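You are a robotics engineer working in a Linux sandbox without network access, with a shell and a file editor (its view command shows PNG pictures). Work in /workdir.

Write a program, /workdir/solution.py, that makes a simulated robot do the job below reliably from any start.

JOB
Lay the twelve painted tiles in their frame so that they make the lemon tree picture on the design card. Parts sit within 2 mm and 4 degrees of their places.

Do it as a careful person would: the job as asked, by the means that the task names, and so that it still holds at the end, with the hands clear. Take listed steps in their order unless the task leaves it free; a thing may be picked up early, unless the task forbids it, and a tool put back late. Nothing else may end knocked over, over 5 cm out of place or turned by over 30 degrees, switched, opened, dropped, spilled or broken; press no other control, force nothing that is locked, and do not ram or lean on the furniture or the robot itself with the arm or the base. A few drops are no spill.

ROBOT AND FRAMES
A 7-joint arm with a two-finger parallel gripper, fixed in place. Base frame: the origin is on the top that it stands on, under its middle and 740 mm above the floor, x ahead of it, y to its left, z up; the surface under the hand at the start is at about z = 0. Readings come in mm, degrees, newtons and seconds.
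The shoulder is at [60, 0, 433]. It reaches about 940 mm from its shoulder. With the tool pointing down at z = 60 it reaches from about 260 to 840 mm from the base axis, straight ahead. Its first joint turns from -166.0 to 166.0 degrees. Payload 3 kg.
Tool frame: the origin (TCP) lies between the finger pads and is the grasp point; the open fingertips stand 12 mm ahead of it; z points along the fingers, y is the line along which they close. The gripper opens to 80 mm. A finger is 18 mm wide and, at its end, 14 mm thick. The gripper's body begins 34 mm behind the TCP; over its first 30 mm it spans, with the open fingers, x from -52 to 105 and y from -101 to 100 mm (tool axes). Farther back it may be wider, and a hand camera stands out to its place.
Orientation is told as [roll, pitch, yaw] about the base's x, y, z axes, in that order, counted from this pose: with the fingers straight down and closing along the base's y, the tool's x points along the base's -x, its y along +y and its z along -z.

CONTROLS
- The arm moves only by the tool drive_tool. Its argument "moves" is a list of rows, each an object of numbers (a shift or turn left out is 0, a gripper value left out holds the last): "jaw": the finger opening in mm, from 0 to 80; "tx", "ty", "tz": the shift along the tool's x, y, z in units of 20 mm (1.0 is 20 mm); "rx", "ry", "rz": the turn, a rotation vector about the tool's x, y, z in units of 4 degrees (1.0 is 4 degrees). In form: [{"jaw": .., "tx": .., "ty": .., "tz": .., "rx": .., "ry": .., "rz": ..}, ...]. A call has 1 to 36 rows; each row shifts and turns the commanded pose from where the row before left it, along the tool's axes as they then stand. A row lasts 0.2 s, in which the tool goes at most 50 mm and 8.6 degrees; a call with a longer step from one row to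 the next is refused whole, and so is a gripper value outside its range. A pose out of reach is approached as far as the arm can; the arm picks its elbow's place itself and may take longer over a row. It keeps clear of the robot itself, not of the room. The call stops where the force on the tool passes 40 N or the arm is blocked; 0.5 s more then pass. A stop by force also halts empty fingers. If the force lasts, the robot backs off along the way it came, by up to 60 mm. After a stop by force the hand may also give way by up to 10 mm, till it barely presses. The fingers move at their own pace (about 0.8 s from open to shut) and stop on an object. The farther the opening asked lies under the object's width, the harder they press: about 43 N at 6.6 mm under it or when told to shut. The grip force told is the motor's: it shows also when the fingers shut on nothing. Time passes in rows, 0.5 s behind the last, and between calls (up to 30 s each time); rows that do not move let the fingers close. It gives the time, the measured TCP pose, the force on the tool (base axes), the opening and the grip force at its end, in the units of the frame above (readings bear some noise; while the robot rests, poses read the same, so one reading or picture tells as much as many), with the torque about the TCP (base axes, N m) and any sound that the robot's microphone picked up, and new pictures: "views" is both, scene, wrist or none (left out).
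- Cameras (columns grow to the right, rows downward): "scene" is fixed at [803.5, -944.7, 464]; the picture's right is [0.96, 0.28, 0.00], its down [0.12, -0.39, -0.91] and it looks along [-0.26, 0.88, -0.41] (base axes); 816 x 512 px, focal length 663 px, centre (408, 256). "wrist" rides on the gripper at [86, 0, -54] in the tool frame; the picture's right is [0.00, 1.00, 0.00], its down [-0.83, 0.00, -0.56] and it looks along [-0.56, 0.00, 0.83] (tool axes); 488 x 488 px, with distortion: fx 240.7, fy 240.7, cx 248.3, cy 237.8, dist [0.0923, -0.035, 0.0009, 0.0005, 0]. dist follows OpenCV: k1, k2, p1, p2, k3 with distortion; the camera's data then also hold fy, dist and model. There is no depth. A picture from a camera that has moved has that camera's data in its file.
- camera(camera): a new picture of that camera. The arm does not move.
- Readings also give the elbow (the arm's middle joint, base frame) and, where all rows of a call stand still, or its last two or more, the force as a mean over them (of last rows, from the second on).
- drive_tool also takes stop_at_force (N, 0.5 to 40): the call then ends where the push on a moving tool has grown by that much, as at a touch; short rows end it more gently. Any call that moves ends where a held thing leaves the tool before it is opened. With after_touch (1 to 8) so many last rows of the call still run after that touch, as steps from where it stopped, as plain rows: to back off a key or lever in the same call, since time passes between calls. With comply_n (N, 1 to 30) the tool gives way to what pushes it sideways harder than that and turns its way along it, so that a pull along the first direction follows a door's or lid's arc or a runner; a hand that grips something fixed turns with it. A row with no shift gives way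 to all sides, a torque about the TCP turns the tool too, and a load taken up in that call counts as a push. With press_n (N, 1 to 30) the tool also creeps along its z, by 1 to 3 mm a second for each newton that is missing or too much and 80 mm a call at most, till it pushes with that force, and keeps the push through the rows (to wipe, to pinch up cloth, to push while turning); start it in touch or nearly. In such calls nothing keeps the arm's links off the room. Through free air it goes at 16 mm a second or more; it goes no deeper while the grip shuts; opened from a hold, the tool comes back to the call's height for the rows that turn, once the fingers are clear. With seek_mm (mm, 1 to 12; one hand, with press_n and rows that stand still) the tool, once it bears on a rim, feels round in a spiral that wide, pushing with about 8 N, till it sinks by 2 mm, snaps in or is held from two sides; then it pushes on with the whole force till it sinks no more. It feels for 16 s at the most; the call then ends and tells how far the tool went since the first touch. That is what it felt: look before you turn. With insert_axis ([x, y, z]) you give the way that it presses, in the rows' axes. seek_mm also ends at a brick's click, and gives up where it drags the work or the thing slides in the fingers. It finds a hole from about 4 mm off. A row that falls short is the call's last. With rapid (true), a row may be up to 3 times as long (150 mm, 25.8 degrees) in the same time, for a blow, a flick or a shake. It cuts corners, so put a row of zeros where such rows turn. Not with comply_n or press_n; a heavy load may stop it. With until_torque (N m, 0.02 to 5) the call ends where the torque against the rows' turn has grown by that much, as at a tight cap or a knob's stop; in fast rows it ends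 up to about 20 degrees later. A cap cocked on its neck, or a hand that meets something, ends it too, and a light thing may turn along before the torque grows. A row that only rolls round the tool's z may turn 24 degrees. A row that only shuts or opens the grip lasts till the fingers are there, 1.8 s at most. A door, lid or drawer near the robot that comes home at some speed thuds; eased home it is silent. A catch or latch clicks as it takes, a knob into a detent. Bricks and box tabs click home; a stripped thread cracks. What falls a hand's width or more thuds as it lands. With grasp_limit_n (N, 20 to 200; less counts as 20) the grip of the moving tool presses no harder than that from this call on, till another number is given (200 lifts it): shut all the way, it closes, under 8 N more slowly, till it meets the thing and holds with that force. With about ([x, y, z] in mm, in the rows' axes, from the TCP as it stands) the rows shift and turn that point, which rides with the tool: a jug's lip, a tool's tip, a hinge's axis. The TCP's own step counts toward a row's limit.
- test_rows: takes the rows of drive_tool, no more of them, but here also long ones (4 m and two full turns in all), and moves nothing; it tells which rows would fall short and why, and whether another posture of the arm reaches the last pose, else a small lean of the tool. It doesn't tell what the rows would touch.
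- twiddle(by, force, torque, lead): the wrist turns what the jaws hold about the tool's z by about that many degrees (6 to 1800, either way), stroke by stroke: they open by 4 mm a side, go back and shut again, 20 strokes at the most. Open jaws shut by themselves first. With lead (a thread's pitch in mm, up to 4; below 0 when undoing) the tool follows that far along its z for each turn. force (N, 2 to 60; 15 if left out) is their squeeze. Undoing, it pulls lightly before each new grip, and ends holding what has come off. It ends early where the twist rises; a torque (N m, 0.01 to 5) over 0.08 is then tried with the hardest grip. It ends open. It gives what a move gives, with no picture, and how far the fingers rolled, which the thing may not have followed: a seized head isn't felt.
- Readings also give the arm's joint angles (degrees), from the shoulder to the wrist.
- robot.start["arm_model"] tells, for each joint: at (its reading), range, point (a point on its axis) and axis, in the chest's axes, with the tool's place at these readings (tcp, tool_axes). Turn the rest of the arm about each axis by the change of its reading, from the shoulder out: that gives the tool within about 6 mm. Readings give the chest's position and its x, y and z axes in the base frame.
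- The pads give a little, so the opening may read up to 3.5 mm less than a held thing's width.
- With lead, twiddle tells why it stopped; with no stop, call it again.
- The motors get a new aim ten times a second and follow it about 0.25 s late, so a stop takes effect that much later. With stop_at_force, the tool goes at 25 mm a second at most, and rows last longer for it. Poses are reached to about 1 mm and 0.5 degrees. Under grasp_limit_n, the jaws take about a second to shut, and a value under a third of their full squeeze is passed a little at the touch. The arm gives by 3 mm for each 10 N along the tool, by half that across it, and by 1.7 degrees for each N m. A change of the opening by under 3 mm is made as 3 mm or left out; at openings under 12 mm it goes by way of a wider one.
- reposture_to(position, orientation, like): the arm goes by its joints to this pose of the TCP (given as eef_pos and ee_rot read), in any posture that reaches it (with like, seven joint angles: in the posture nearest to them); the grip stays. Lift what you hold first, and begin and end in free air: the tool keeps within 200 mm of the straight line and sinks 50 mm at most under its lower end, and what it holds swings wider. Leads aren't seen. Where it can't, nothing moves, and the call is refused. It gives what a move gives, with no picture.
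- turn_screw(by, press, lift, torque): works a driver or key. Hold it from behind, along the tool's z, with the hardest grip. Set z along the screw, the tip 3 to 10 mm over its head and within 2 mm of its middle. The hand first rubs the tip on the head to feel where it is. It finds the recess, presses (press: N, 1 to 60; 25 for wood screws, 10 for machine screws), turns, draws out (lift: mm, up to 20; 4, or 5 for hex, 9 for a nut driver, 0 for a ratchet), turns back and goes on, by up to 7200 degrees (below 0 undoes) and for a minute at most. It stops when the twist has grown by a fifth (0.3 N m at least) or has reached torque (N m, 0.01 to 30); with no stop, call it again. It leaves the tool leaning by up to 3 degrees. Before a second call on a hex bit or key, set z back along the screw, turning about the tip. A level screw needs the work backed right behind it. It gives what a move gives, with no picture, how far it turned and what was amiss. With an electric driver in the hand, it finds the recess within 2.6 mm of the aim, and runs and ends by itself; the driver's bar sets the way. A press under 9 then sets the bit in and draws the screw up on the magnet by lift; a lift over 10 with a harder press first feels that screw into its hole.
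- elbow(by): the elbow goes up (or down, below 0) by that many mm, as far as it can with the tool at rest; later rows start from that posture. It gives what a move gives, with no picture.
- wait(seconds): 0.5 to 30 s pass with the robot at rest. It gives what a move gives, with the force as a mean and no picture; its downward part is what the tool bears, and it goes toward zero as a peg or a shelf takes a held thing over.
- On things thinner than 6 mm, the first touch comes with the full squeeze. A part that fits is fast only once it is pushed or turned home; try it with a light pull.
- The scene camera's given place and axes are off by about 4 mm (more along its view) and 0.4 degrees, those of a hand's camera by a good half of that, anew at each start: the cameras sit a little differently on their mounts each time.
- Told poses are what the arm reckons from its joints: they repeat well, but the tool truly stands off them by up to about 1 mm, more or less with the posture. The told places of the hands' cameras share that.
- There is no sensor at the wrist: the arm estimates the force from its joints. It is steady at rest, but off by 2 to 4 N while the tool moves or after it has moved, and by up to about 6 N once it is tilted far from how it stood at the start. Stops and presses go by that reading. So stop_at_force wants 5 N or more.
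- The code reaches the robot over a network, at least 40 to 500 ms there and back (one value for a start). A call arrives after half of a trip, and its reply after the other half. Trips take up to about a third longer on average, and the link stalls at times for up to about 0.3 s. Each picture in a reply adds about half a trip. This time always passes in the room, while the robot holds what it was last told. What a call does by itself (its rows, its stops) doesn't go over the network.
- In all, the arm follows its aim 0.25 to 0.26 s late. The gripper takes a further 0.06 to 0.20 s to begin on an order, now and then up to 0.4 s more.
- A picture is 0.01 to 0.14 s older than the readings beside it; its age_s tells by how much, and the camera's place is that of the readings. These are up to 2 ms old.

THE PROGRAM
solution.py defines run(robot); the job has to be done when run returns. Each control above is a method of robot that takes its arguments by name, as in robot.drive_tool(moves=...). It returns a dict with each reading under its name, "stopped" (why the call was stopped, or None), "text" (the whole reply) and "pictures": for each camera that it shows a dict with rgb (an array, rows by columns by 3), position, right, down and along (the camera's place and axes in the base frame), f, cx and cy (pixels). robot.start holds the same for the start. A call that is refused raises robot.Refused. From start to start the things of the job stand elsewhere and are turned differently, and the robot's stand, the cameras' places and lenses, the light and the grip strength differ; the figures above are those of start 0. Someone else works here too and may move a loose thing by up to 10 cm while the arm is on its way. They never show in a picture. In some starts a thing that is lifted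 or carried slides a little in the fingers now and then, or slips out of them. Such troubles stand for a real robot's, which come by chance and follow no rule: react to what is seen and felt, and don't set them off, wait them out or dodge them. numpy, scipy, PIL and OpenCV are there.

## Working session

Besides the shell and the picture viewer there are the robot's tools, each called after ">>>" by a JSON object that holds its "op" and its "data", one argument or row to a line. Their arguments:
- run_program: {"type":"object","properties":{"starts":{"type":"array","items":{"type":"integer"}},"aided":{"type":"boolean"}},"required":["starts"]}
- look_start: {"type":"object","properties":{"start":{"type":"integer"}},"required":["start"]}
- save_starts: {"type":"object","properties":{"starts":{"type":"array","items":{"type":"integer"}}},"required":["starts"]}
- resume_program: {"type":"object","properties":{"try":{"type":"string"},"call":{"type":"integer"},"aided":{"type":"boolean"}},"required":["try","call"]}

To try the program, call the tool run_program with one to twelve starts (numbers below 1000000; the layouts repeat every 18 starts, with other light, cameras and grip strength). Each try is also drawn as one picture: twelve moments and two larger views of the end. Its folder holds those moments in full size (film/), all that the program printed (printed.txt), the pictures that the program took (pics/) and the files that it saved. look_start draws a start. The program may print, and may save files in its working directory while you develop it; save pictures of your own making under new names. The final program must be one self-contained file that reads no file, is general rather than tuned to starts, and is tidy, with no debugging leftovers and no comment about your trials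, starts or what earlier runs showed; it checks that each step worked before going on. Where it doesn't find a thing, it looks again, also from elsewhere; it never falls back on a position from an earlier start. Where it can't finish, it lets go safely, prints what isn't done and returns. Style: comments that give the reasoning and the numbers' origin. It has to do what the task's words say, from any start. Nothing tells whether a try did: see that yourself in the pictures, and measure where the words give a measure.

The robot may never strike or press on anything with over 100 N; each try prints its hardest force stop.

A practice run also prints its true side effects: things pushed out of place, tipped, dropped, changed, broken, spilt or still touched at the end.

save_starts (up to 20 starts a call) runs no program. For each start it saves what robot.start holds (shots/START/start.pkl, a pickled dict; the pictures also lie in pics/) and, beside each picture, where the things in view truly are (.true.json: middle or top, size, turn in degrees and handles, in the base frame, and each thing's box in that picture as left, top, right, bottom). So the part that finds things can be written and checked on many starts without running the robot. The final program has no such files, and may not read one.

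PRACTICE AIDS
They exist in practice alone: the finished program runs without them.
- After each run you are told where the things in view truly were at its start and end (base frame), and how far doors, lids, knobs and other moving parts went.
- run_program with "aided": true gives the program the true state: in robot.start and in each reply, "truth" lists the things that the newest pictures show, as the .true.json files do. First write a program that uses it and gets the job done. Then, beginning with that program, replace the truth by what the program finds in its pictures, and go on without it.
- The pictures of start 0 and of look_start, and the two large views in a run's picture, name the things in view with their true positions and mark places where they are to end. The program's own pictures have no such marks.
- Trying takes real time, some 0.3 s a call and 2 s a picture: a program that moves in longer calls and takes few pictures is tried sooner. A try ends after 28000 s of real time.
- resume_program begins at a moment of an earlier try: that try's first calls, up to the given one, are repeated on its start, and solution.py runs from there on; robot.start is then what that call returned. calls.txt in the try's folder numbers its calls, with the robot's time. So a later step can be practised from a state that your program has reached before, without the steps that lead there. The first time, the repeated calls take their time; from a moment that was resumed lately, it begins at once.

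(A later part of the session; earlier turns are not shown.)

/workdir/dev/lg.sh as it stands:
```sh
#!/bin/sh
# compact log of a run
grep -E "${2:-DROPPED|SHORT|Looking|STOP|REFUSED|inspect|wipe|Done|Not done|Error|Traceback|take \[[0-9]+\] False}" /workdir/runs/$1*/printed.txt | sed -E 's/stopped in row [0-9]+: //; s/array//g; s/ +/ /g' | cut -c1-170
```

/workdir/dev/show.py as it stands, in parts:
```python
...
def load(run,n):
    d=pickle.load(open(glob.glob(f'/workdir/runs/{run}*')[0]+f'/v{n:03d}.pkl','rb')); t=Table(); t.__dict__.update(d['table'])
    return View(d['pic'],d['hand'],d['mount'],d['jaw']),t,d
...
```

>>> {"op": "run_program", "data": {
  "starts": [12,13,14,15,16,17]
}}

```text
start 12: the program ran to its end; ended at 600 s after 322 calls; force stops 0; side effects: none; picture: runs/018_start12/film.png
truly, at the start (base frame, mm): tile frame middle [473.0, -1.0, 10.0], turned 45.0 degrees; painted tile middle [470.0, 225.0, 6.0], turned -42.0 degrees; painted tile middle [280.0, -255.0, 6.0], turned 55.0 degrees; painted tile middle [583.0, 364.0, 6.0], turned 174.0 degrees; painted tile middle [576.0, -218.0, 6.0], turned -21.0 degrees; painted tile middle [681.0, 73.0, 6.0], turned -134.0 degrees; painted tile middle [724.0, 171.0, 6.0], turned -57.0 degrees; painted tile middle [271.0, -100.0, 6.0], turned -152.0 degrees; painted tile middle [209.0, -197.0, 6.0], turned -174.0 degrees; painted tile middle [766.0, 326.0, 7.0], turned 51.0 degrees; painted tile middle [261.0, 28.0, 7.0], turned -29.0 degrees; painted tile middle [605.0, 167.0, 7.0], turned -41.0 degrees; painted tile middle [368.0, -226.0, 7.0], turned 62.0 degrees; design card middle [269.0, 276.0, 133.0], turned 45.0 degrees
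truly, at the end (base frame, mm): tile frame middle [473.0, -1.0, 10.0], turned 45.0 degrees; painted tile middle [371.0, -21.0, 18.0], turned 45.0 degrees; painted tile middle [412.0, 20.0, 18.0], turned 45.0 degrees; painted tile middle [453.0, 61.0, 18.0], turned 44.0 degrees; painted tile middle [494.0, 101.0, 18.0], turned 45.0 degrees; painted tile middle [411.0, -62.0, 18.0], turned 45.0 degrees; painted tile middle [453.0, -22.0, 18.0], turned 45.0 degrees; painted tile middle [493.0, 19.0, 18.0], turned 45.0 degrees; painted tile middle [535.0, 60.0, 18.0], turned 45.0 degrees; painted tile middle [453.0, -103.0, 19.0], turned 45.0 degrees; painted tile middle [493.0, -63.0, 19.0], turned 45.0 degrees; painted tile middle [535.0, -22.0, 19.0], turned 45.0 degrees; painted tile middle [576.0, 19.0, 19.0], turned 45.0 degrees; design card middle [269.0, 276.0, 133.0], turned 45.0 degrees
505s] wipe [] None (array([-24.1,   6.5,   0. ]), array([736. , 338.3,  71.8,   0.4, -15. ,  25.2]), [0.7, 0.7, -0.8])
    [509s] look 49 at [742.4 332.3  61.1  -0.2  -0.2 -38.7] q [ 36  73 -16  58  19  51  57]
  [509s] locate [8] [743.4 332.3  13.3  -0.3  -0.2  51.1] 
  [513s] feel [] False ('take', 'off', array([ 0.4, -0.5, -0.5,  0.2,  0. ,  0.1]), 'held', None)
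  [517s] take [8] True (53.2, array([  0. ,   0. ,   3.3,   0. ,   0. , 270. ]))
    [523s] look 50 at [ 487.6 -138.2   61.2   -0.2    0.   -45.3] q [ -6  36  -6 139  31   7   4]
  [523s] find_frame [] True [473.5  -1.2  18.1   0.2  -0.1  44.7]
  [528s] feel [] True ('put_in', 'off', array([-0.3,  0.1,  6.8, -0.3,  0. , -0.2]), 'held', array([-0.4, -0.1, -2.9,  0. ,  0. , 89.8]))
    [533s] look 51 at [ 452.3 -104.    77.    -0.2    0.   -44.9] q [ -4  30  -4 147  33   3   4]
  [533s] locate [8] [ 454.1 -104.4   23.4   -0.8   -0.3   44.4] ('SEAT', array([ 0.6, -1.6, -1.1, -1. , -0.2, -0.3]))
  [544s] feel [] True ('slide', 'off', array([ 0.8, -0.2,  6.5,  0. , -0. , -0. ]), 'held', None)
  [554s] wipe [] None (array([ -64.7, -241.5,    0. ]), array([ 188.8, -216.2,   77.6,   15.7,   19.5,    6.9]), [-1.3, 1.9, 2.2])
  [564s] feel [] True ('slide', 'off', array([ 0.8,  0.7,  6.4, -0. ,  0. , -0. ]), 'held', None)
  [570s] wipe [] None (array([80.,  0.,  0.]), array([ 276. , -215.3,   74.9,   -1.8,   14.9,  -55.2]), [-1.0, 2.3, -0.3])
    [573s] look 52 at [ 277.6 -212.7   66.6    0.3    0.2  -29.2] q [-52  30  12 163  26 -14 -37]
  [573s] locate [9] [ 277.9 -211.8   12.6   -0.2   -0.   330.9] 
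  [578s] feel [] False ('take', 'off', array([-0.2, -0.8, -0.2, -0.1, -0.3,  0. ]), 'held', None)
  [581s] take [9] True (52.9, array([0. , 0. , 8.3, 0. , 0. , 0. ]))
    [586s] look 53 at [529.  -28.2  65.8   0.3   0.   44.6] q [  1  36  -2 137  11   8 -57]
  [586s] find_frame [] True [473.7  -1.5  17.4  -0.    0.1  44.7]
  [592s] feel [] True ('put_in', 'off', array([ 0.3, -0.3,  6.2, -0.1, -0.2,  0.2]), 'held', array([ -0.7,  -0.3,  -8.1,   0. ,   0. , 360.2]))
    [596s] look 54 at [493.9 -63.   81.9  -0.1  -0.2  44.6] q [ -5  31  -2 144  10   5 -60]
  [596s] locate [9] [494.1 -62.9  25.6   0.2   0.1  45.3] ('SEAT', array([ 0.3, -0. ,  1.4,  0.3,  0. ,  0.6]))
    [600s] look 55 at [445.2 -49.4 298.    0.    0.1  59.6] q [ -1 -14  -6 157  -3  38 -65]
  [600s] find_frame [] True [474.3  -1.   18.   -0.   -0.   44.7]
  [600s] search_tiles [] None []
Done: all twelve tiles lie in the frame as on the card.

start 13: the program ran to its end; ended at 685 s after 360 calls; force stops 0; side effects: none; picture: runs/018_start13/film.png
truly, at the start (base frame, mm): tile frame middle [435.0, 220.0, 10.0], turned 69.0 degrees; painted tile middle [822.0, 214.0, 6.0], turned -13.0 degrees; painted tile middle [57.0, 268.0, 6.0], turned 176.0 degrees; painted tile middle [774.0, 355.0, 6.0], turned -45.0 degrees; painted tile middle [232.0, 309.0, 6.0], turned 134.0 degrees; painted tile middle [635.0, 108.0, 6.0], turned -140.0 degrees; painted tile middle [734.0, 90.0, 6.0], turned 52.0 degrees; painted tile middle [206.0, 108.0, 6.0], turned -178.0 degrees; painted tile middle [191.0, 564.0, 6.0], turned 145.0 degrees; painted tile middle [675.0, 244.0, 7.0], turned -32.0 degrees; painted tile middle [224.0, 471.0, 7.0], turned 170.0 degrees; painted tile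 middle [629.0, 369.0, 7.0], turned -180.0 degrees; painted tile middle [136.0, 311.0, 7.0], turned 96.0 degrees; design card middle [526.0, 580.0, 133.0], turned -4.0 degrees
truly, at the end (base frame, mm): tile frame middle [435.0, 220.0, 10.0], turned 69.0 degrees; painted tile middle [349.0, 160.0, 18.0], turned 68.0 degrees; painted tile middle [370.0, 214.0, 18.0], turned 69.0 degrees; painted tile middle [392.0, 268.0, 18.0], turned 69.0 degrees; painted tile middle [412.0, 323.0, 18.0], turned 69.0 degrees; painted tile middle [404.0, 139.0, 18.0], turned 69.0 degrees; painted tile middle [425.0, 193.0, 18.0], turned 68.0 degrees; painted tile middle [446.0, 247.0, 18.0], turned 69.0 degrees; painted tile middle [466.0, 302.0, 18.0], turned 69.0 degrees; painted tile middle [458.0, 118.0, 19.0], turned 69.0 degrees; painted tile middle [478.0, 172.0, 19.0], turned 69.0 degrees; painted tile middle [500.0, 227.0, 19.0], turned 69.0 degrees; painted tile middle [521.0, 280.0, 19.0], turned 69.0 degrees
  65.6   0.   -0.1 266.2] q [  61   32    5  149 -106    3  -95]
  [610s] locate [1] [ 91.4 302.5  13.2   0.    0.3 176.5] 
  [615s] feel [] False ('take', 'off', array([-0.3,  0.5, -0.1,  0. , -0.1, -0.3]), 'held', None)
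  [618s] take [1] True (52.9, array([ 0. ,  0. ,  8.3,  0. ,  0. , 90. ]))
    [625s] look 54 at [323.8 233.9  66.1   0.5   0.4 159.1] q [ 33  32  -4 149 -68  -2 -61]
  [625s] find_frame [] True [434.8 221.2  17.9  -0.4   0.5  68.8]
  [631s] feel [] True ('put_in', 'off', array([ 0. ,  0.4,  6.2,  0. ,  0. , -0.2]), 'held', array([  1.4,  -0. ,  -8.2,   0. ,   0. , -90.3]))
    [635s] look 55 at [371.9 214.3  81.9   0.    0.  159. ] q [ 14  29   8 148 -60   5 -78]
  [635s] locate [1] [369.8 215.3  25.   -0.4   1.2  69.1] ('SEAT', array([-0. ,  0.4,  0.6, -0. ,  0.7,  0.2]))
  [648s] feel [] True ('slide', 'off', array([ 0.5, -0.8,  5.7,  0. , -0.2,  0. ]), 'held', None)
    SHORT [769.8 259.8  76.5   0.3 -15.3  16.4] [768.1 260.5  68.2   0.4 -14.8  16.4] [20. 63. -0. 80. -1. 22.  5.] time: 653.4
eef_pos: [768.1, 260.5, 68.2]
ee_rot: [0.4, -14.8, 16.4]
ft_force: [-0.9, -1.8, -2.0]
moment: [0.33, -0.33, -0.02]
gripper_width: 0.0
grip_force: 24.4
joint angles: [20.4, 63.1, -0.3, 79.8, -1.0, 22.3, 4.7]
elbow: [358.8, 111.0, 502.0]
joints allow a turn about the tool's z of: [140.0, -
  [653s] wipe [] None (array([-43.3,  25. ,   0. ]), array([768.1, 260.5,  68.2,   0.4, -14.8,  16.4]), [-0.9, -1.8, -2.0])
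    [657s] look 56 at [777.8 238.9  66.2   0.1  -0.1 -12.6] q [22 70 -5 62  6 49 28]
  [657s] locate [0] [778.3 239.   13.8   0.7   0.8 347.4] 
  [662s] feel [] False ('take', 'off', array([ 0.5, -0.4,  0.4,  0.1, -0.1,  0. ]), 'held', None)
  [665s] take [0] True (52.9, array([0. , 0. , 8.3, 0. , 0. , 0. ]))
    [670s] look 57 at [367.6 208.1  65.9  -0.5   0.4  68.8] q [ 34  31  -4 153 -23  -4 -15]
  [670s] find_frame [] True [435.5 221.5  17.4  -0.1   0.   68.8]
  [676s] feel [] True ('put_in', 'off', array([0. , 0.4, 5.7, 0. , 0.3, 0.1]), 'held', array([  0.7,  -0.3,  -8.7,   0. ,   0. , 359.6]))
    [681s] look 58 at [349.1 160.4  81.4   0.    0.3  69.3] q [ 31  26  -8 160 -27  -7 -19]
  [681s] locate [0] [349.4 161.   25.   -0.3  -0.2  68.2] ('SEAT', array([-0.5,  0.5,  0.9, -0.2, -0.2, -0.6]))
    [685s] look 59 at [407.3 170.9 298.1   0.1  -0.5  60.1] q [  3 -16  24 157  11  38 -42]
  [685s] find_frame [] True [435.3 221.1  18.   -0.   -0.   68.9]
  [685s] search_tiles [] None []
Done: all twelve tiles lie in the frame as on the card.

start 14: the program ran to its end; ended at 471 s after 257 calls; force stops 0; side effects: none; picture: runs/018_start14/film.png
truly, at the start (base frame, mm): tile frame middle [499.0, 347.0, 10.0], turned -5.0 degrees; painted tile middle [178.0, 7.0, 6.0], turned -33.0 degrees; painted tile middle [778.0, -3.0, 6.0], turned -13.0 degrees; painted tile middle [485.0, 49.0, 6.0], turned 172.0 degrees; painted tile middle [401.0, 158.0, 6.0], turned 87.0 degrees; painted tile middle [280.0, 178.0, 6.0], turned -129.0 degrees; painted tile middle [92.0, 296.0, 6.0], turned -153.0 degrees; painted tile middle [523.0, 172.0, 6.0], turned -134.0 degrees; painted tile middle [730.0, 219.0, 6.0], turned 16.0 degrees; painted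 tile middle [313.0, 51.0, 7.0], turned 170.0 degrees; painted tile middle [673.0, 100.0, 7.0], turned 72.0 degrees; painted tile middle [272.0, 343.0, 7.0], turned 70.0 degrees; painted tile middle [839.0, 190.0, 7.0], turned -86.0 degrees
truly, at the end (base frame, mm): tile frame middle [500.0, 347.0, 10.0], turned -5.0 degrees; painted tile middle [581.0, 282.0, 18.0], turned 176.0 degrees; painted tile middle [524.0, 287.0, 18.0], turned 175.0 degrees; painted tile middle [466.0, 292.0, 18.0], turned 175.0 degrees; painted tile middle [408.0, 295.0, 18.0], turned 176.0 degrees; painted tile middle [587.0, 340.0, 18.0], turned 176.0 degrees; painted tile middle [529.0, 344.0, 18.0], turned 176.0 degrees; painted tile middle [470.0, 349.0, 18.0], turned 175.0 degrees; painted tile middle [412.0, 353.0, 18.0], turned 175.0 degrees; painted tile middle [591.0, 397.0, 19.0], turned 175.0 degrees; painted tile middle [533.0, 403.0, 19.0], turned 176.0 degrees; painted tile middle [475.0, 407.0, 19.0], turned 175.0 degrees; painted tile middle [418.0, 412.0, 19.0], turned 175.0 degrees
8]
  [375s] locate [11] [ 418.3  411.5   25.     0.3   -0.7 -184.6] ('SEAT', array([-0.7, -0.1,  0.7,  0.2, -0.5, -0. ]))
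  [391s] feel [] True ('slide', 'off', array([-0.3, -0.3,  6.3, -0.1,  0. , -0.3]), 'held', None)
  [395s] wipe [] None (array([48.3, 12.9,  0. ]), array([153.9, 311.5,  72. ,  -0.1,   0. , 261. ]), [-1.1, 0.1, -0.4])
    [399s] look 39 at [141.2 308.1  66.1   0.1   0.3 206.7] q [ 56  32   3 148 -99   2 -49]
  [399s] locate [5] [139.1 308.9  12.9   0.4   0.2 207. ] 
  [403s] feel [] False ('take', 'off', array([-0.3,  0. , -0.1,  0.1, -0.1,  0.2]), 'held', None)
  [407s] take [5] True (53.2, array([0. , 0. , 8.3, 0. , 0. , 0. ]))
    [412s] look 40 at [478.9 347.9  64.6   0.2  -0.1 175.3] q [  14   45   21  120  -42   23 -107]
  [412s] find_frame [] True [ 498.8  347.1   18.    -0.    -0.  -184.4]
  [417s] feel [] True ('put_in', 'off', array([ 0.2, -0.6,  6.4, -0.1,  0.1,  0.1]), 'held', array([ 0.1,  0.1, -8.2,  0. ,  0. , -0.1]))
    [421s] look 41 at [527.4 344.5  81.4  -0.2   0.1 175.8] q [  10   46   24  114  -39   28 -113]
  [421s] locate [5] [ 528.2  344.5   24.8   -0.2    0.7 -184.2] ('SEAT', array([-0.5,  0.3,  0.1, -0.2,  0.7,  0.2]))
  [432s] feel [] True ('slide', 'off', array([-0.3,  0.6,  5.4, -0. , -0.1, -0.2]), 'held', None)
  [441s] wipe [] None (array([193.2,  51.8,   0. ]), array([385.3,  49.4,  75.9,   3.1, -35.1, 183.4]), [-0.4, -1.3, 1.0])
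    [444s] look 42 at [372.4  59.9  65.9   0.1  -0.1 146.9] q [ 20  32 -20 156 -56 -13 -88]
  [444s] locate [0] [371.2  59.1  12.7  -0.   -0.4 327.4] 
  [449s] feel [] False ('take', 'off', array([ 0.2, -0.3, -0.2, -0.3,  0. ,  0. ]), 'held', None)
  [452s] take [0] True (53.2, array([  0. ,   0. ,   8.3,   0. ,   0. , 180. ]))
    [458s] look 43 at [630.6 279.   65.3  -0.1  -0.2  -4.1] q [ 33  50  -7 102  10  28  24]
  [458s] find_frame [] True [ 499.6  346.6   18.     0.1   -0.1 -184.6]
  [464s] feel [] True ('put_in', 'off', array([0.2, 0.5, 6.3, 0. , 0.1, 0.1]), 'held', array([  1.2,   0.1,  -8.1,   0. ,   0. , 180.1]))
    [468s] look 44 at [580.2 281.9  81.4   0.    0.1  -4.6] q [ 37  43  -7 113  12  24  25]
  [468s] locate [0] [ 581.7  282.    24.5   -0.4   -1.1 -183.7] ('SEAT', array([-0. , -0.1, -0.3, -0.5, -1. ,  0.8]))
    [471s] look 45 at [445.  332.6 298.3   0.2   0.1  15. ] q [ 47   4  -6 135   1  41  25]
  [471s] find_frame [] True [ 499.1  347.1   18.    -0.    -0.  -184.6]
  [471s] search_tiles [] None []
Done: all twelve tiles lie in the frame as on the card.

start 15: the program ran to its end; ended at 548 s after 264 calls; force stops 0; side effects: none; picture: runs/018_start15/film.png
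truly, at the start (base frame, mm): tile frame middle [516.0, -142.0, 10.0], turned -41.0 degrees; painted tile middle [589.0, -402.0, 6.0], turned 148.0 degrees; painted tile middle [260.0, -200.0, 6.0], turned -156.0 degrees; painted tile middle [728.0, -274.0, 6.0], turned -172.0 degrees; painted tile middle [336.0, 8.0, 6.0], turned -156.0 degrees; painted tile middle [421.0, -508.0, 6.0], turned -16.0 degrees; painted tile middle [796.0, -342.0, 6.0], turned 151.0 degrees; painted tile middle [250.0, -89.0, 6.0], turned -58.0 degrees; painted tile middle [221.0, 146.0, 6.0], turned 89.0 degrees; painted tile middle [677.0, -486.0, 7.0], turned 16.0 degrees; painted tile middle [211.0, 24.0, 7.0], turned 29.0 degrees; painted tile middle [780.0, -178.0, 7.0], turned -60.0 degrees; painted tile middle [383.0, 136.0, 7.0], turned -162.0 degrees
truly, at the end (base frame, mm): tile frame middle [516.0, -142.0, 10.0], turned -41.0 degrees; painted tile middle [488.0, -41.0, 18.0], turned -41.0 degrees; painted tile middle [532.0, -79.0, 18.0], turned -41.0 degrees; painted tile middle [576.0, -117.0, 18.0], turned -41.0 degrees; painted tile middle [620.0, -155.0, 18.0], turned -41.0 degrees; painted tile middle [450.0, -85.0, 18.0], turned -41.0 degrees; painted tile middle [494.0, -123.0, 18.0], turned -41.0 degrees; painted tile middle [538.0, -161.0, 18.0], turned -40.0 degrees; painted tile middle [582.0, -198.0, 18.0], turned -41.0 degrees; painted tile middle [412.0, -129.0, 19.0], turned -41.0 degrees; painted tile middle [456.0, -167.0, 19.0], turned -41.0 degrees; painted tile middle [499.0, -205.0, 19.0], turned -41.0 degrees; painted tile middle [544.0, -243.0, 19.0], turned -41.0 degrees; design card middle [671.0, 49.0, 133.0], turned -45.0 degrees
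]
moment: [0.03, -0.08, 0.11]
gripper_width: 0.0
grip_force: 32.4
joint angles: [-29.3, 63.2, -4.6, 79.7, 7.7, 22.3, -0.3]
elbow: [335.2, -161.8, 502.0]
joints allow a turn about the tool's z of: [140.0
  [467s] wipe [] None (array([ 0., 50.,  0.]), array([ 691.2, -415.8,   69.9,    0.4,  -15.1,  -37.3]), [-1.0, -1.1, -3.0])
    [472s] look 41 at [ 678.8 -437.3   65.7   -0.2    0.    15.5] q [-38  70   5  61  -6  49 -48]
  [472s] locate [8] [ 679.6 -436.8   13.4    0.5    0.7   15.9] 
  [476s] feel [] False ('take', 'off', array([-0. ,  0.6,  0.5,  0.3, -0.1,  0.1]), 'held', None)
  [480s] take [8] True (52.9, array([0. , 0. , 8.3, 0. , 0. , 0. ]))
    [485s] look 42 at [ 450.3 -159.9   66.2   -0.7   -0.2  -41. ] q [-16  33  -2 145  14   2   8]
  [485s] find_frame [] True [ 516.  -141.7   17.8   -0.    -0.2  -41. ]
  [491s] feel [] True ('put_in', 'off', array([ 0.5, -0.3,  5.7,  0.1,  0.2, -0.2]), 'held', array([ 0.8,  0. , -8.7,  0. ,  0. , -0.2]))
    [496s] look 43 at [ 411.8 -127.5   81.8    0.1    0.2  -41. ] q [-18  27   1 154  16  -2   9]
  [496s] locate [8] [ 412.8 -128.1   25.4   -0.4    0.6  -40.9] ('SEAT', array([ 0.3,  0.6,  1.2, -0.4,  0.8,  0.1]))
  [507s] feel [] True ('slide', 'off', array([-0. , -0.6,  6.5, -0.1, -0.2, -0.3]), 'held', None)
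  [514s] wipe [] None (array([115.,   0.,   0.]), array([337. , 152.1,  75.1,   1.9,  14.7,  39.6]), [-0.4, 0.5, -0.8])
    [519s] look 44 at [337.2 145.5  65.8   0.1   0.   88.3] q [ 32  30  -9 162 -21 -13 -44]
  [519s] locate [7] [334.5 148.4  12.9   0.   -0.1  88.3] 
  [523s] feel [] False ('take', 'off', array([-0.4,  0.4, -0.8,  0.1,  0. ,  0. ]), 'held', None)
  [527s] take [7] True (52.9, array([0. , 0. , 8.3, 0. , 0. , 0. ]))
    [533s] look 45 at [ 618.5 -231.1   64.    -0.3    0.   -41. ] q [-14  47  -8 109  13  24  10]
  [533s] find_frame [] True [ 516.3 -140.9   17.4    0.1    0.1  -40.8]
  [539s] feel [] True ('put_in', 'off', array([-0.4,  0.3,  7.6,  0.1,  0.2,  0.2]), 'held', array([-0.2, -0.1, -7.6,  0. ,  0. , -0.1]))
    [543s] look 46 at [ 581.6 -197.6   82.2    0.1    0.2  -40.5] q [-12  40  -7 121  14  20  10]
  [543s] locate [7] [ 582.1 -197.7   25.2    1.     0.4  -41. ] ('SEAT', array([-0.2,  0.1,  1.1,  0.9,  0.4, -0.1]))
    [548s] look 47 at [ 476.3 -100.9  297.7    0.1   -0.2  -45.1] q [  1  -8 -15 150  -4  38  34]
  [548s] find_frame [] True [ 515.5 -142.    18.    -0.    -0.   -40.9]
  [548s] search_tiles [] None []
Done: all twelve tiles lie in the frame as on the card.

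start 16: the program ran to its end; ended at 471 s after 233 calls; force stops 0; side effects: none; picture: runs/018_start16/film.png
truly, at the start (base frame, mm): tile frame middle [467.0, -85.0, 10.0], turned -45.0 degrees; painted tile middle [737.0, -234.0, 6.0], turned 71.0 degrees; painted tile middle [269.0, 165.0, 6.0], turned -79.0 degrees; painted tile middle [415.0, -326.0, 6.0], turned -140.0 degrees; painted tile middle [331.0, 79.0, 6.0], turned 128.0 degrees; painted tile middle [556.0, -284.0, 6.0], turned 173.0 degrees; painted tile middle [651.0, -184.0, 6.0], turned 147.0 degrees; painted tile middle [195.0, -9.0, 6.0], turned 23.0 degrees; painted tile middle [397.0, 240.0, 6.0], turned -70.0 degrees; painted tile middle [675.0, -389.0, 7.0], turned 32.0 degrees; painted tile middle [425.0, 131.0, 7.0], turned 69.0 degrees; painted tile middle [790.0, -129.0, 7.0], turned 59.0 degrees; painted tile middle [356.0, 318.0, 7.0], turned -37.0 degrees
truly, at the end (base frame, mm): tile frame middle [467.0, -85.0, 10.0], turned -45.0 degrees; painted tile middle [446.0, 18.0, 18.0], turned -45.0 degrees; painted tile middle [487.0, -23.0, 18.0], turned -45.0 degrees; painted tile middle [529.0, -64.0, 18.0], turned -45.0 degrees; painted tile middle [570.0, -105.0, 18.0], turned -45.0 degrees; painted tile middle [405.0, -23.0, 18.0], turned -45.0 degrees; painted tile middle [446.0, -64.0, 18.0], turned -45.0 degrees; painted tile middle [487.0, -105.0, 18.0], turned -45.0 degrees; painted tile middle [528.0, -146.0, 18.0], turned -45.0 degrees; painted tile middle [364.0, -64.0, 19.0], turned -45.0 degrees; painted tile middle [406.0, -105.0, 19.0], turned -45.0 degrees; painted tile middle [446.0, -146.0, 19.0], turned -45.0 degrees;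 painted tile middle [487.0, -188.0, 19.0], turned -45.0 degrees; design card middle [667.0, 163.0, 133.0], turned -41.0 degrees
87.3 -187.3   26.2   -0.     0.1  -44.9] ('SEAT', array([-0.3, -0.1,  1.8,  0. , -0.3, -0.2]))
    REFUSED [376.5  83.1  29.4  -9.   34.   -4.7]
  [387s] feel [] True ('slide', 'off', array([ 0.5, -0.1,  6.1,  0.2, -0.2,  0.5]), 'held', None)
  [396s] wipe [] None (array([173.2, 100. ,   0. ]), array([372. ,  93.2,  80.8, -30.5,  17.5, -51.4]), [0.2, 0.2, 2.2])
    [401s] look 39 at [367.6  88.2  65.8   0.1   0.1  22.7] q [ 12  30   8 161  20 -12 -23]
  [401s] locate [6] [368.8  90.3  13.5   0.4   0.8  22.9] 
  [405s] feel [] False ('take', 'off', array([-0.3,  0.4,  0. ,  0.1,  0.1, -0.2]), 'held', None)
  [409s] take [6] True (52.8, array([0. , 0. , 8.3, 0. , 0. , 0. ]))
    [414s] look 40 at [ 522.9 -140.5   64.9    0.     0.5  -44.5] q [  0  38 -11 132  34  13   2]
  [414s] find_frame [] True [466.5 -84.6  17.4   0.1   0.  -44.6]
  [420s] feel [] True ('put_in', 'off', array([ 0.6, -0.1,  6.3, -0.1, -0.1,  0. ]), 'held', array([ 0.8, -0. , -8.4,  0. ,  0. ,  0.3]))
    [424s] look 41 at [ 486.7 -103.8   81.9   -0.1   -0.1  -44.9] q [  3  32 -10 142  36   8   4]
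  [424s] locate [6] [ 486.9 -104.4   26.4   -0.1   -0.   -44.7] ('SEAT', array([-0.6,  0.3,  2.3, -0.1, -0. , -0.1]))
  [435s] feel [] True ('slide', 'off', array([-0.8,  0. ,  6.1,  0.3,  0. ,  0.3]), 'held', None)
  [440s] wipe [] None (array([48.3, 12.9,  0. ]), array([325.6, 178.9,  71.6,   0.3,  -0.1,  37.6]), [0.4, 0.4, -0.2])
    [444s] look 42 at [313.8 175.3  66.7   0.3  -0.2  10.7] q [ 25  31  17 161  36 -15  -6]
  [444s] locate [1] [315.2 177.6  13.7  -0.8  -0.3 281.1] 
  [448s] feel [] False ('take', 'off', array([ 0.1,  0.5, -0.8,  0.1, -0.1, -0.1]), 'held', None)
  [452s] take [1] True (52.8, array([ 0. ,  0. ,  8.3,  0. ,  0. , 90. ]))
    [456s] look 43 at [521.5  12.5  65.7  -0.1   0.1  45.2] q [  4  35  -1 139   5   6 -47]
  [456s] find_frame [] True [467.2 -84.9  17.6  -0.3  -0.  -44.8]
  [462s] feel [] True ('put_in', 'off', array([ 0.5, -0.1,  6.5,  0.1,  0. ,  0.2]), 'held', array([  0.9,   0.1,  -7.6,   0. ,   0. , 269.8]))
    [466s] look 44 at [486.5 -23.6  81.6   0.1   0.   45.6] q [ -2  30   0 146   3   4 -51]
  [466s] locate [1] [487.3 -23.4  25.2  -0.3   0.1 -44.8] ('SEAT', array([ 0. , -0.3,  1.2,  0. ,  0.1, -0. ]))
    [470s] look 45 at [ 417.9 -113.2  298.2    0.1    0.    30.2] q [-10 -17  -8 159  -4  38 -45]
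  [470s] find_frame [] True [467.1 -85.3  18.   -0.   -0.  -44.9]
  [470s] search_tiles [] None []
Done: all twelve tiles lie in the frame as on the card.

start 17: the program ran to its end; ended at 401 s after 226 calls; force stops 0; side effects: none; picture: runs/018_start17/film.png
truly, at the start (base frame, mm): tile frame middle [452.0, -113.0, 10.0], turned -131.0 degrees; painted tile middle [671.0, -184.0, 6.0], turned -151.0 degrees; painted tile middle [420.0, 96.0, 6.0], turned -144.0 degrees; painted tile middle [547.0, -321.0, 6.0], turned 33.0 degrees; painted tile middle [297.0, 280.0, 6.0], turned 118.0 degrees; painted tile middle [610.0, -259.0, 6.0], turned 172.0 degrees; painted tile middle [725.0, -297.0, 6.0], turned 75.0 degrees; painted tile middle [210.0, -119.0, 6.0], turned -139.0 degrees; painted tile middle [350.0, 177.0, 6.0], turned -49.0 degrees; painted tile middle [456.0, -392.0, 7.0], turned 0.0 degrees; painted tile middle [333.0, 43.0, 7.0], turned -158.0 degrees; painted tile middle [749.0, -102.0, 7.0], turned 175.0 degrees; painted tile middle [256.0, 92.0, 7.0], turned -18.0 degrees
truly, at the end (base frame, mm): tile frame middle [452.0, -113.0, 10.0], turned -131.0 degrees; painted tile middle [351.0, -141.0, 18.0], turned 50.0 degrees; painted tile middle [388.0, -97.0, 18.0], turned 49.0 degrees; painted tile middle [426.0, -53.0, 18.0], turned 49.0 degrees; painted tile middle [464.0, -9.0, 18.0], turned 49.0 degrees; painted tile middle [394.0, -179.0, 18.0], turned 49.0 degrees; painted tile middle [432.0, -135.0, 18.0], turned 50.0 degrees; painted tile middle [470.0, -91.0, 18.0], turned 49.0 degrees; painted tile middle [508.0, -47.0, 18.0], turned 49.0 degrees; painted tile middle [439.0, -217.0, 19.0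], turned 49.0 degrees; painted tile middle [477.0, -173.0, 19.0], turned 49.0 degrees; painted tile middle [514.0, -128.0, 19.0], turned 49.0 degrees; painted tile middle [552.0, -85.0, 19.0], turned 49.0 degrees; design card middle [649.0, 153.0, 133.0], turned -35.0 degrees
464.3  -9.   25.    0.8   0.3  49.2] ('SEAT', array([ 0. , -0.5,  0.7,  0.9, -0.1,  0. ]))
  [321s] feel [] True ('slide', 'off', array([ 0.8,  0.6,  6.3, -0.2,  0. , -0.1]), 'held', None)
  [328s] wipe [] None (array([ 109.6, -109.6,    0. ]), array([ 335.7, -223.4,   75.4,    0.6,   25. ,  -38.8]), [0.0, 0.0, -0.8])
    [333s] look 37 at [ 319.9 -227.    65.9    0.     0.  -138.5] q [ -2  35 -22 147  90  12  28]
  [333s] locate [6] [ 319.9 -228.4   13.     0.6    0.8  220.7] 
  [337s] feel [] False ('take', 'off', array([-0.2,  0.5, -0.5,  0. ,  0. ,  0.3]), 'held', None)
  [340s] take [6] True (52.8, array([0. , 0. , 8.3, 0. , 0. , 0. ]))
    [348s] look 38 at [503.1 -52.9  66.1   0.2   0.   49.2] q [  8  35  -8 139  37   8 -84]
  [348s] find_frame [] True [ 451.6 -112.5   18.    -0.    -0.    49.5]
  [353s] feel [] True ('put_in', 'off', array([ 0.7,  0.1,  6.8,  0. ,  0. , -0.1]), 'held', array([  0.8,  -0.2,  -7.8,   0. ,   0. , 360. ]))
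    [356s] look 39 at [469.8 -90.9  81.7   0.   -0.1  49.3] q [  1  30  -7 145  36   6 -90]
  [356s] locate [6] [470.7 -91.   25.1   0.1  -0.   49.1] ('SEAT', array([-0.2, -0.5,  0.4,  0.1, -0. , -0.3]))
  [367s] feel [] True ('slide', 'off', array([-1.7,  1.4,  6.7, -0.1, -0.1,  0.2]), 'held', None)
  [373s] wipe [] None (array([115.,   0.,   0.]), array([368.9, 102.7,  74.8,   1.1,  14.8,  24.3]), [-0.9, -1.0, -0.6])
    [376s] look 40 at [366.7  92.5  66.4   0.3   0.   71.8] q [ 11  31  12 160  32 -11 -81]
  [376s] locate [11] [368.7  90.6  13.7   0.1  -1.1 341.6] 
  [381s] feel [] False ('take', 'off', array([ 0.3,  0.3, -0.7, -0.1,  0.3, -0.2]), 'held', None)
  [384s] take [11] True (52.8, array([ 0. ,  0. ,  8.3,  0. ,  0. , 90. ]))
    [388s] look 41 at [514.7 -51.7  65.6  -0.4  -0.1 139.4] q [ -10   35    2  139   -6    6 -142]
  [388s] find_frame [] True [ 451.4 -112.7   17.2   -0.1    0.1   49.3]
  [394s] feel [] True ('put_in', 'off', array([ 0.2,  0.2,  6.4,  0.3,  0.2, -0.2]), 'held', array([  0.8,   0. ,  -7.9,   0. ,   0. , 269.6]))
    [398s] look 42 at [552.3 -84.8  81.6   0.3   0.2 139.5] q [ -13   35    2  133   -8   13 -143]
  [398s] locate [11] [551.4 -84.5  25.1  -0.1  -0.1  49.2] ('SEAT', array([-0.5,  0.5,  1.2,  0.1, -0.1, -0.1]))
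    [401s] look 43 at [ 500.2 -141.9  297.6   -0.4   -0.1  150.1] q [ -28   -2   10  144    1   39 -169]
  [401s] find_frame [] True [ 451.3 -112.3   18.    -0.    -0.    49.4]
  [401s] search_tiles [] None []
Done: all twelve tiles lie in the frame as on the card.
```

View /workdir/runs/018_start14/film.png

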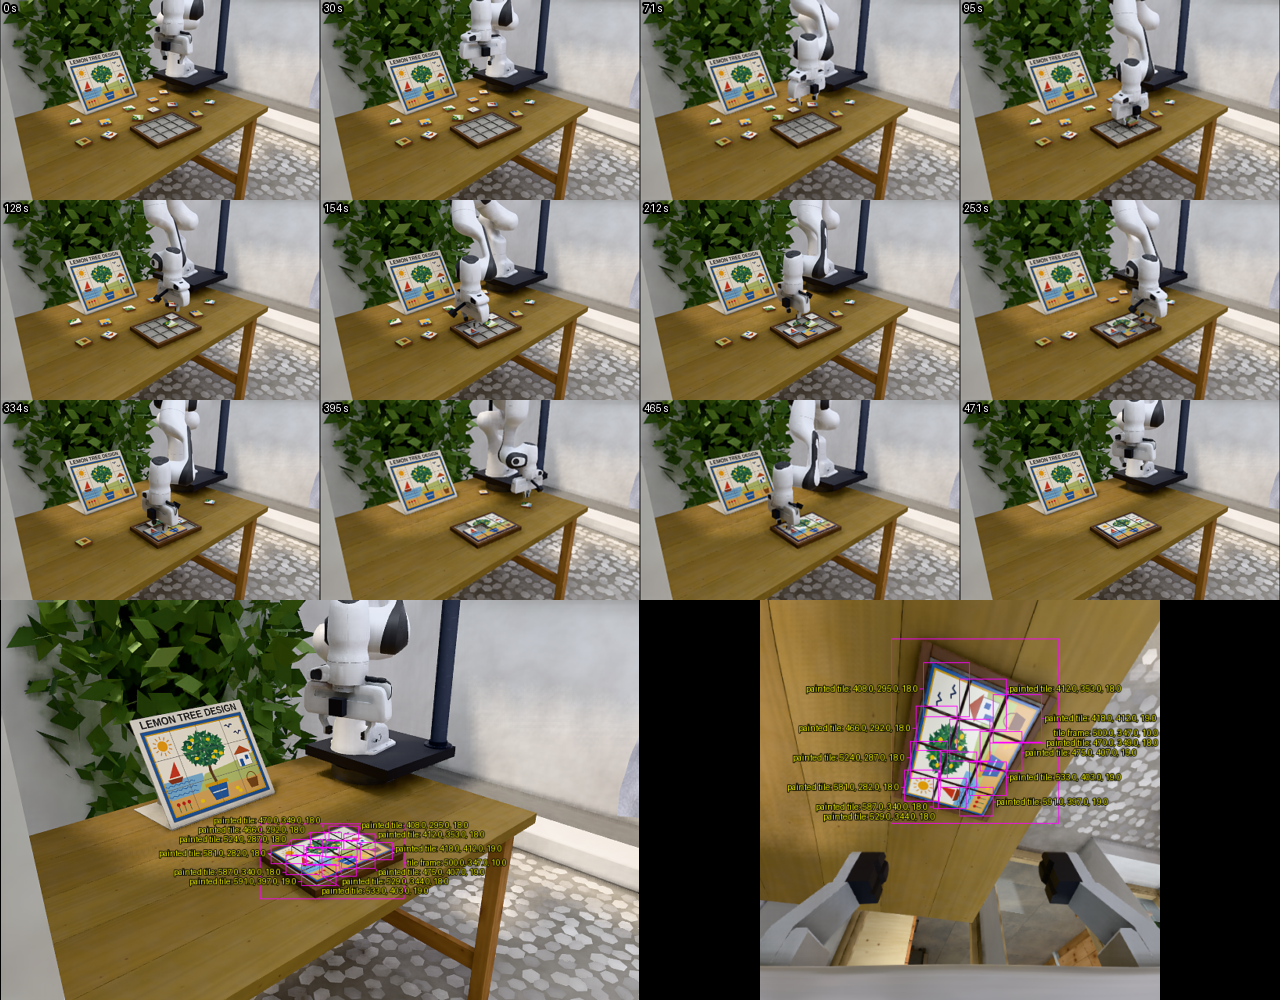

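```bash
cd /workdir; for s in 12 13 14 15 16 17; do echo == $s; dev/lg.sh 018_start$s 'Looking|STOP|REFUSED|inspect|Done|Not done|Error|Traceback|take \[[0-9]+\] False'; done; ls shots; cat shots/14/*.json | head -c 1500; ls shots/14 shots/14/pics
```

```text
== 12
 [239s] take [0] False (64.3, ([0. , 0. , 8.3, 0. , 0. , 0. ]))
 STOP the held thing left the tool; the commanded pose is now t [500.4 95.9 66.4 0.1 0.2 134.6] [-1.2, 0.3, 0.2]
Looking again: tile 8 is not in the fingers as it should be.
 [404s] inspect [7] None (9, {7: ([-3.8, 37.1, 12.7, -0.2, 0.4, 10.1])})
 STOP the held thing left the tool; the commanded pose is now t [507. 83.3 86.9 -0.5 -0.6 54. ] [-0.8, 1.0, 0.6]
Looking again: tile 8 did not come up.
 [436s] inspect [7] None (9, {7: ([-0.9, 39.7, 13. , -0.4, -0.3, 10.4])})
Done: all twelve tiles lie in the frame as on the card.
== 13
 REFUSED [538.7 327.9 66.3 -0. 0. 68.9]
Looking again: the pocket of tile 12 is out of reach.
Looking again: the frame is not where it was.
Looking again: the frame is not where it was.
Looking again: the frame is not where it was.
Looking again: the frame is not where it was.
Done: all twelve tiles lie in the frame as on the card.
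== 14
Done: all twelve tiles lie in the frame as on the card.
== 15
 [68s] take [10] False (63.9, ([ 0. , 0. , 3.3, 0. , 0. , 180. ]))
 [136s] take [0] False (64.3, ([0. , 0. , 3.3, 0. , 0. , 0. ]))
Done: all twelve tiles lie in the frame as on the card.
== 16
 REFUSED [376.5 83.1 29.4 -9. 34. -4.7]
Done: all twelve tiles lie in the frame as on the card.
== 17
Done: all twelve tiles lie in the frame as on the card.
0
1
10
11
12
13
14
15
16
17
2
3
4
5
6
7
8
9
shots/14:
pics
start.pkl

shots/14/pics:
000_scene.json
000_scene.png
000_scene.true.json
000_wrist.json
000_wrist.png
000_wrist.true.jsoncat: 'shots/14/*.json': No such file or directory
```

```bash
cd /workdir; grep -n -B12 -A60 "REFUSED" runs/018_start13/printed.txt | sed -E 's/array//g; s/ +/ /g' | cut -c1-150; python3 - <<'E'
import json,glob
for s in range(18):
    d={}
    for f in glob.glob(f'shots/{s}/pics/*.true.json'):
        j=json.load(open(f)); j=j if isinstance(j,list) else j.get('things',j)
        for t in j:
            if 'frame' in t['name'] or 'card' in t['name']: d[t['name']]=t
    print(s,{k:(v.get('middle'),[v[x] for x in v if 'turn' in x]) for k,v in d.items()})
print(d)
E
```

```text
87- [300s] take [6] True (52.9, ([0. , 0. , 8.3, 0. , 0. , 0. ]))
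88- [306s] look 30 at [463.8 293.9 65.3 0. 0. 68.7] q [ 33 38 2 132 -6 11 -28]
89- [306s] find_frame [] True [435.2 221. 18.3 -0. 0. 68.9]
90- [312s] feel [] True ('put_in', 'off', ([ 0.5, 0.2, 6.7, -0.1, 0. , -0. ]), 'held', ([ 1.1, -0.3, -8.1, 0. , 0. , 0.1]))
91- [316s] look 31 at [445.2 247. 82.2 -0.1 0. 68.7] q [ 29 32 2 140 -8 8 -30]
92- [316s] locate [6] [446.7 248. 24.6 0.5 -1.4 69.4] ('SEAT', ([ 0.4, -1. , -0.3, 0.5, -1.4, 0.5]))
93- [329s] feel [] True ('slide', 'off', ([-0.4, -0.5, 6.9, -0.1, -0.1, 0. ]), 'held', None)
94- [334s] wipe [] None (([25., 0., 0.]), ([176.1, 310.6, 72.6, -0.1, 0. , 253.7]), [-0.9, -1.6, -1.7])
95- [342s] look 32 at [163. 310.4 66. 0.2 -0.1 95.3] q [ 76 35 -18 144 -105 -11 71]
96- [342s] locate [11] [160.7 311.9 14.3 0.9 -0.1 96.2] 
97- [346s] feel [] False ('take', 'off', ([ 0.2, -0.3, 0.4, 0.2, 0. , 0. ]), 'held', None)
98- [350s] take [11] True (52.9, ([0. , 0. , 8.3, 0. , 0. , 0. ]))
99: REFUSED [538.7 327.9 66.3 -0. 0. 68.9]
100-Looking again: the pocket of tile 12 is out of reach.
101- [358s] feel [] True ('put_down', 'off', ([ 0. , -0.1, 3.9, 0.2, 0. , 0. ]), 'held', ([ 0. , 0. , -8.7, 0. , 0. , 0. ]))
102- [361s] put_down [] True [161.2 311.5 12.7 0. 0. 96.2]
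103- [367s] unwind [] None [ 70. -13. 2. 142. 0. 51. -24.]
104- [370s] unwind [] None [ 72. -13. 0. 142. -0. 51. -45.]
105- [374s] look 33 at [210. 283.5 298.2 -0.1 0.1 150.2] q [ 70 -28 -9 168 -7 39 -83]
106- [374s] find_frame [] False [435.2 221. 18.3 -0. 0. 68.9]
107- [374s] search_tiles [] None []
108- [384s] look 34 at [435. 167.9 298.2 0.1 0.2 90. ] q [ 44 -11 -20 153 -6 38 -61]
109- [384s] find_frame [] True [435.6 220.6 18.2 0.1 0.2 68.8]
110- [384s] search_tiles [] None []
111- [391s] look 35 at [161.5 312.1 66.3 0.1 0.1 96.3] q [ 70 30 4 160 12 -10 -34]
112- [391s] locate [11] [161.2 312.1 14.1 0.8 -0.1 96.4] 
113- [395s] feel [] False ('take', 'off', ([ 0.6, 0.5, 0.2, -0.2, -0.1, -0.1]), 'held', None)
114- [399s] take [11] True (52.9, ([0. , 0. , 8.3, 0. , 0. , 0. ]))
115- [404s] look 36 at [539.6 327.7 65.2 0.1 0.2 69. ] q [ 41 44 -5 115 10 22 -42]
116- [404s] find_frame [] False [435.6 220.6 18.2 0.1 0.2 68.8]
117-Looking again: the frame is not where it was.
118- [414s] feel [] True ('put_down', 'off', ([ 0.4, 1.2, 3.9, -0.1, -0.2, -0. ]), 'held', ([ 0.6, -0.1, -8.5, 0. , 0. , 0.1]))
119- [418s] put_down [] True [583.2 353.1 12.7 0. 0. 69.1]
120- [422s] look 37 at [525.3 273.2 298.3 0.3 0.1 74.8] q [ 39 9 -8 128 2 43 -46]
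121- [422s] find_frame [] True [435.4 220.6 18.2 0. 0.1 68.8]
122- [422s] search_tiles [] None []
123- [427s] look 38 at [583.8 352.8 66. 0.1 -0.2 69.2] q [ 39 50 -5 103 9 28 -41]
124- [427s] locate [11] [583. 352.5 14.2 -0.1 0.2 69. ] 
125- [431s] feel [] False ('take', 'off', ([-0.6, 0.4, -0.4, -0.1, 0. , 0.1]), 'held', None)
126- [435s] take [11] True (52.9, ([0. , 0. , 8.3, 0. , 0. , 0. ]))
127- [438s] look 39 at [538.7 327.3 66.1 -0.1 0.1 68.6] q [ 41 44 -6 115 10 21 -41]
128- [438s] find_frame [] False [435.4 220.6 18.2 0. 0.1 68.8]
129-Looking again: the frame is not where it was.
130- [447s] feel [] True ('put_down', 'off', ([ 0.2, 0.2, 4.1, -0.2, 0. , -0. ]), 'held', ([ 0.8, -0.2, -8. , 0. , 0. , 0. ]))
131- [450s] put_down [] True [582.4 352.8 12.7 0. 0. 68.6]
132- [454s] look 40 at [524.7 273.3 298.3 0.1 0.3 74.7] q [ 37 9 -7 128 1 43 -45]
133- [454s] find_frame [] True [435.4 220.6 18.3 0. 0.1 68.8]
134- [454s] search_tiles [] None []
135- [459s] look 41 at [582.8 353.7 65.7 0.2 0. 68.6] q [ 39 50 -4 103 8 28 -40]
136- [459s] locate [11] [582.4 352.2 14.2 1.2 0.4 68.8] 
137- [464s] feel [] False ('take', 'off', ([-0.1, -0.4, -0.3, 0. , 0.1, 0.1]), 'held', None)
138- [468s] take [11] True (52.9, ([0. , 0. , 8.3, 0. , 0. , 0. ]))
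139- [470s] look 42 at [538.6 327.1 65.9 0. 0.1 69. ] q [ 40 44 -5 115 9 21 -41]
140- [470s] find_frame [] False [435.4 220.6 18.3 0. 0.1 68.8]
141-Looking again: the frame is not where it was.
142- [480s] feel [] True ('put_down', 'off', ([1. , 0.8, 4.1, 0. , 0.1, 0. ]), 'held', ([ 1.1, -0.2, -8.1, 0. , 0. , -0.1]))
143- [484s] put_down [] True [582.6 353.2 12.7 0. 0. 68.9]
144- [488s] look 43 at [522.5 271.9 297.2 -0.2 -0.2 74.9] q [ 36 9 -6 129 1 42 -45]
145- [488s] find_frame [] True [434.8 220.5 18.4 0.1 0.1 68.8]
146- [488s] search_tiles [] None []
147- [493s] look 44 at [581.7 353.3 66. 0.1 -0.1 69. ] q [ 38 49 -4 104 6 27 -39]
148- [493s] locate [11] [582.6 352.1 14.3 -0.2 0.4 68.8] 
149- [498s] feel [] False ('take', 'off', ([-0.2, -0.6, 0. , 0.1, -0.1, 0.1]), 'held', None)
150- [501s] take [11] True (52.9, ([0. , 0. , 8.3, 0. , 0. , 0. ]))
151- [504s] look 45 at [538.6 327. 65.9 0.2 0.2 68.9] q [ 39 44 -4 115 8 21 -40]
152- [504s] find_frame [] False [434.8 220.5 18.4 0.1 0.1 68.8]
153-Looking again: the frame is not where it was.
154- [513s] feel [] True ('put_down', 'off', ([ 0.1, -0.1, 4.3, 0.1, 0.2, 0. ]), 'held', ([ 1.5, -0.2, -8.4, 0. , 0. , 0.1]))
155- [516s] put_down [] True [582.7 353.3 12.7 0. 0. 69. ]
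156- [520s] look 46 at [522.6 272.6 297.4 -0.3 -0.3 74.9] q [ 35 9 -4 129 1 42 -45]
157- [520s] find_frame [] True [435.5 220.7 18.3 0. 0.1 68.9]
158- [520s] search_tiles [] None []
159- [526s] look 47 at [582.7 352.7 65. 0.1 0.1 68.8] q [ 38 50 -3 103 6 28 -38]
0 {'tile frame': (None, []), 'design card': (None, [])}
1 {'tile frame': (None, [])}
2 {'tile frame': (None, [])}
3 {'tile frame': (None, []), 'design card': (None, [])}
4 {'tile frame': (None, []), 'design card': (None, [])}
5 {'tile frame': (None, [])}
6 {'tile frame': (None, []), 'design card': (None, [])}
7 {'tile frame': (None, [])}
8 {'tile frame': (None, [])}
9 {'tile frame': (None, []), 'design card': (None, [])}
10 {'tile frame': (None, [])}
11 {'tile frame': (None, []), 'design card': (None, [])}
12 {'tile frame': (None, []), 'design card': (None, [])}
13 {'tile frame': (None, []), 'design card': (None, [])}
14 {'tile frame': (None, [])}
15 {'tile frame': (None, [])}
16 {'tile frame': (None, [])}
17 {'tile frame': (None, [])}
{'tile frame': {'name': 'tile frame', 'centre': [452.0, -113.0, 10.0], 'size': [266.0, 208.0, 20.0], 'yaw': -131.0, 'tilt': 0, 'foot_top_z': [0.0, 20.0], 'box': [390, 276, 613, 352]}}
```

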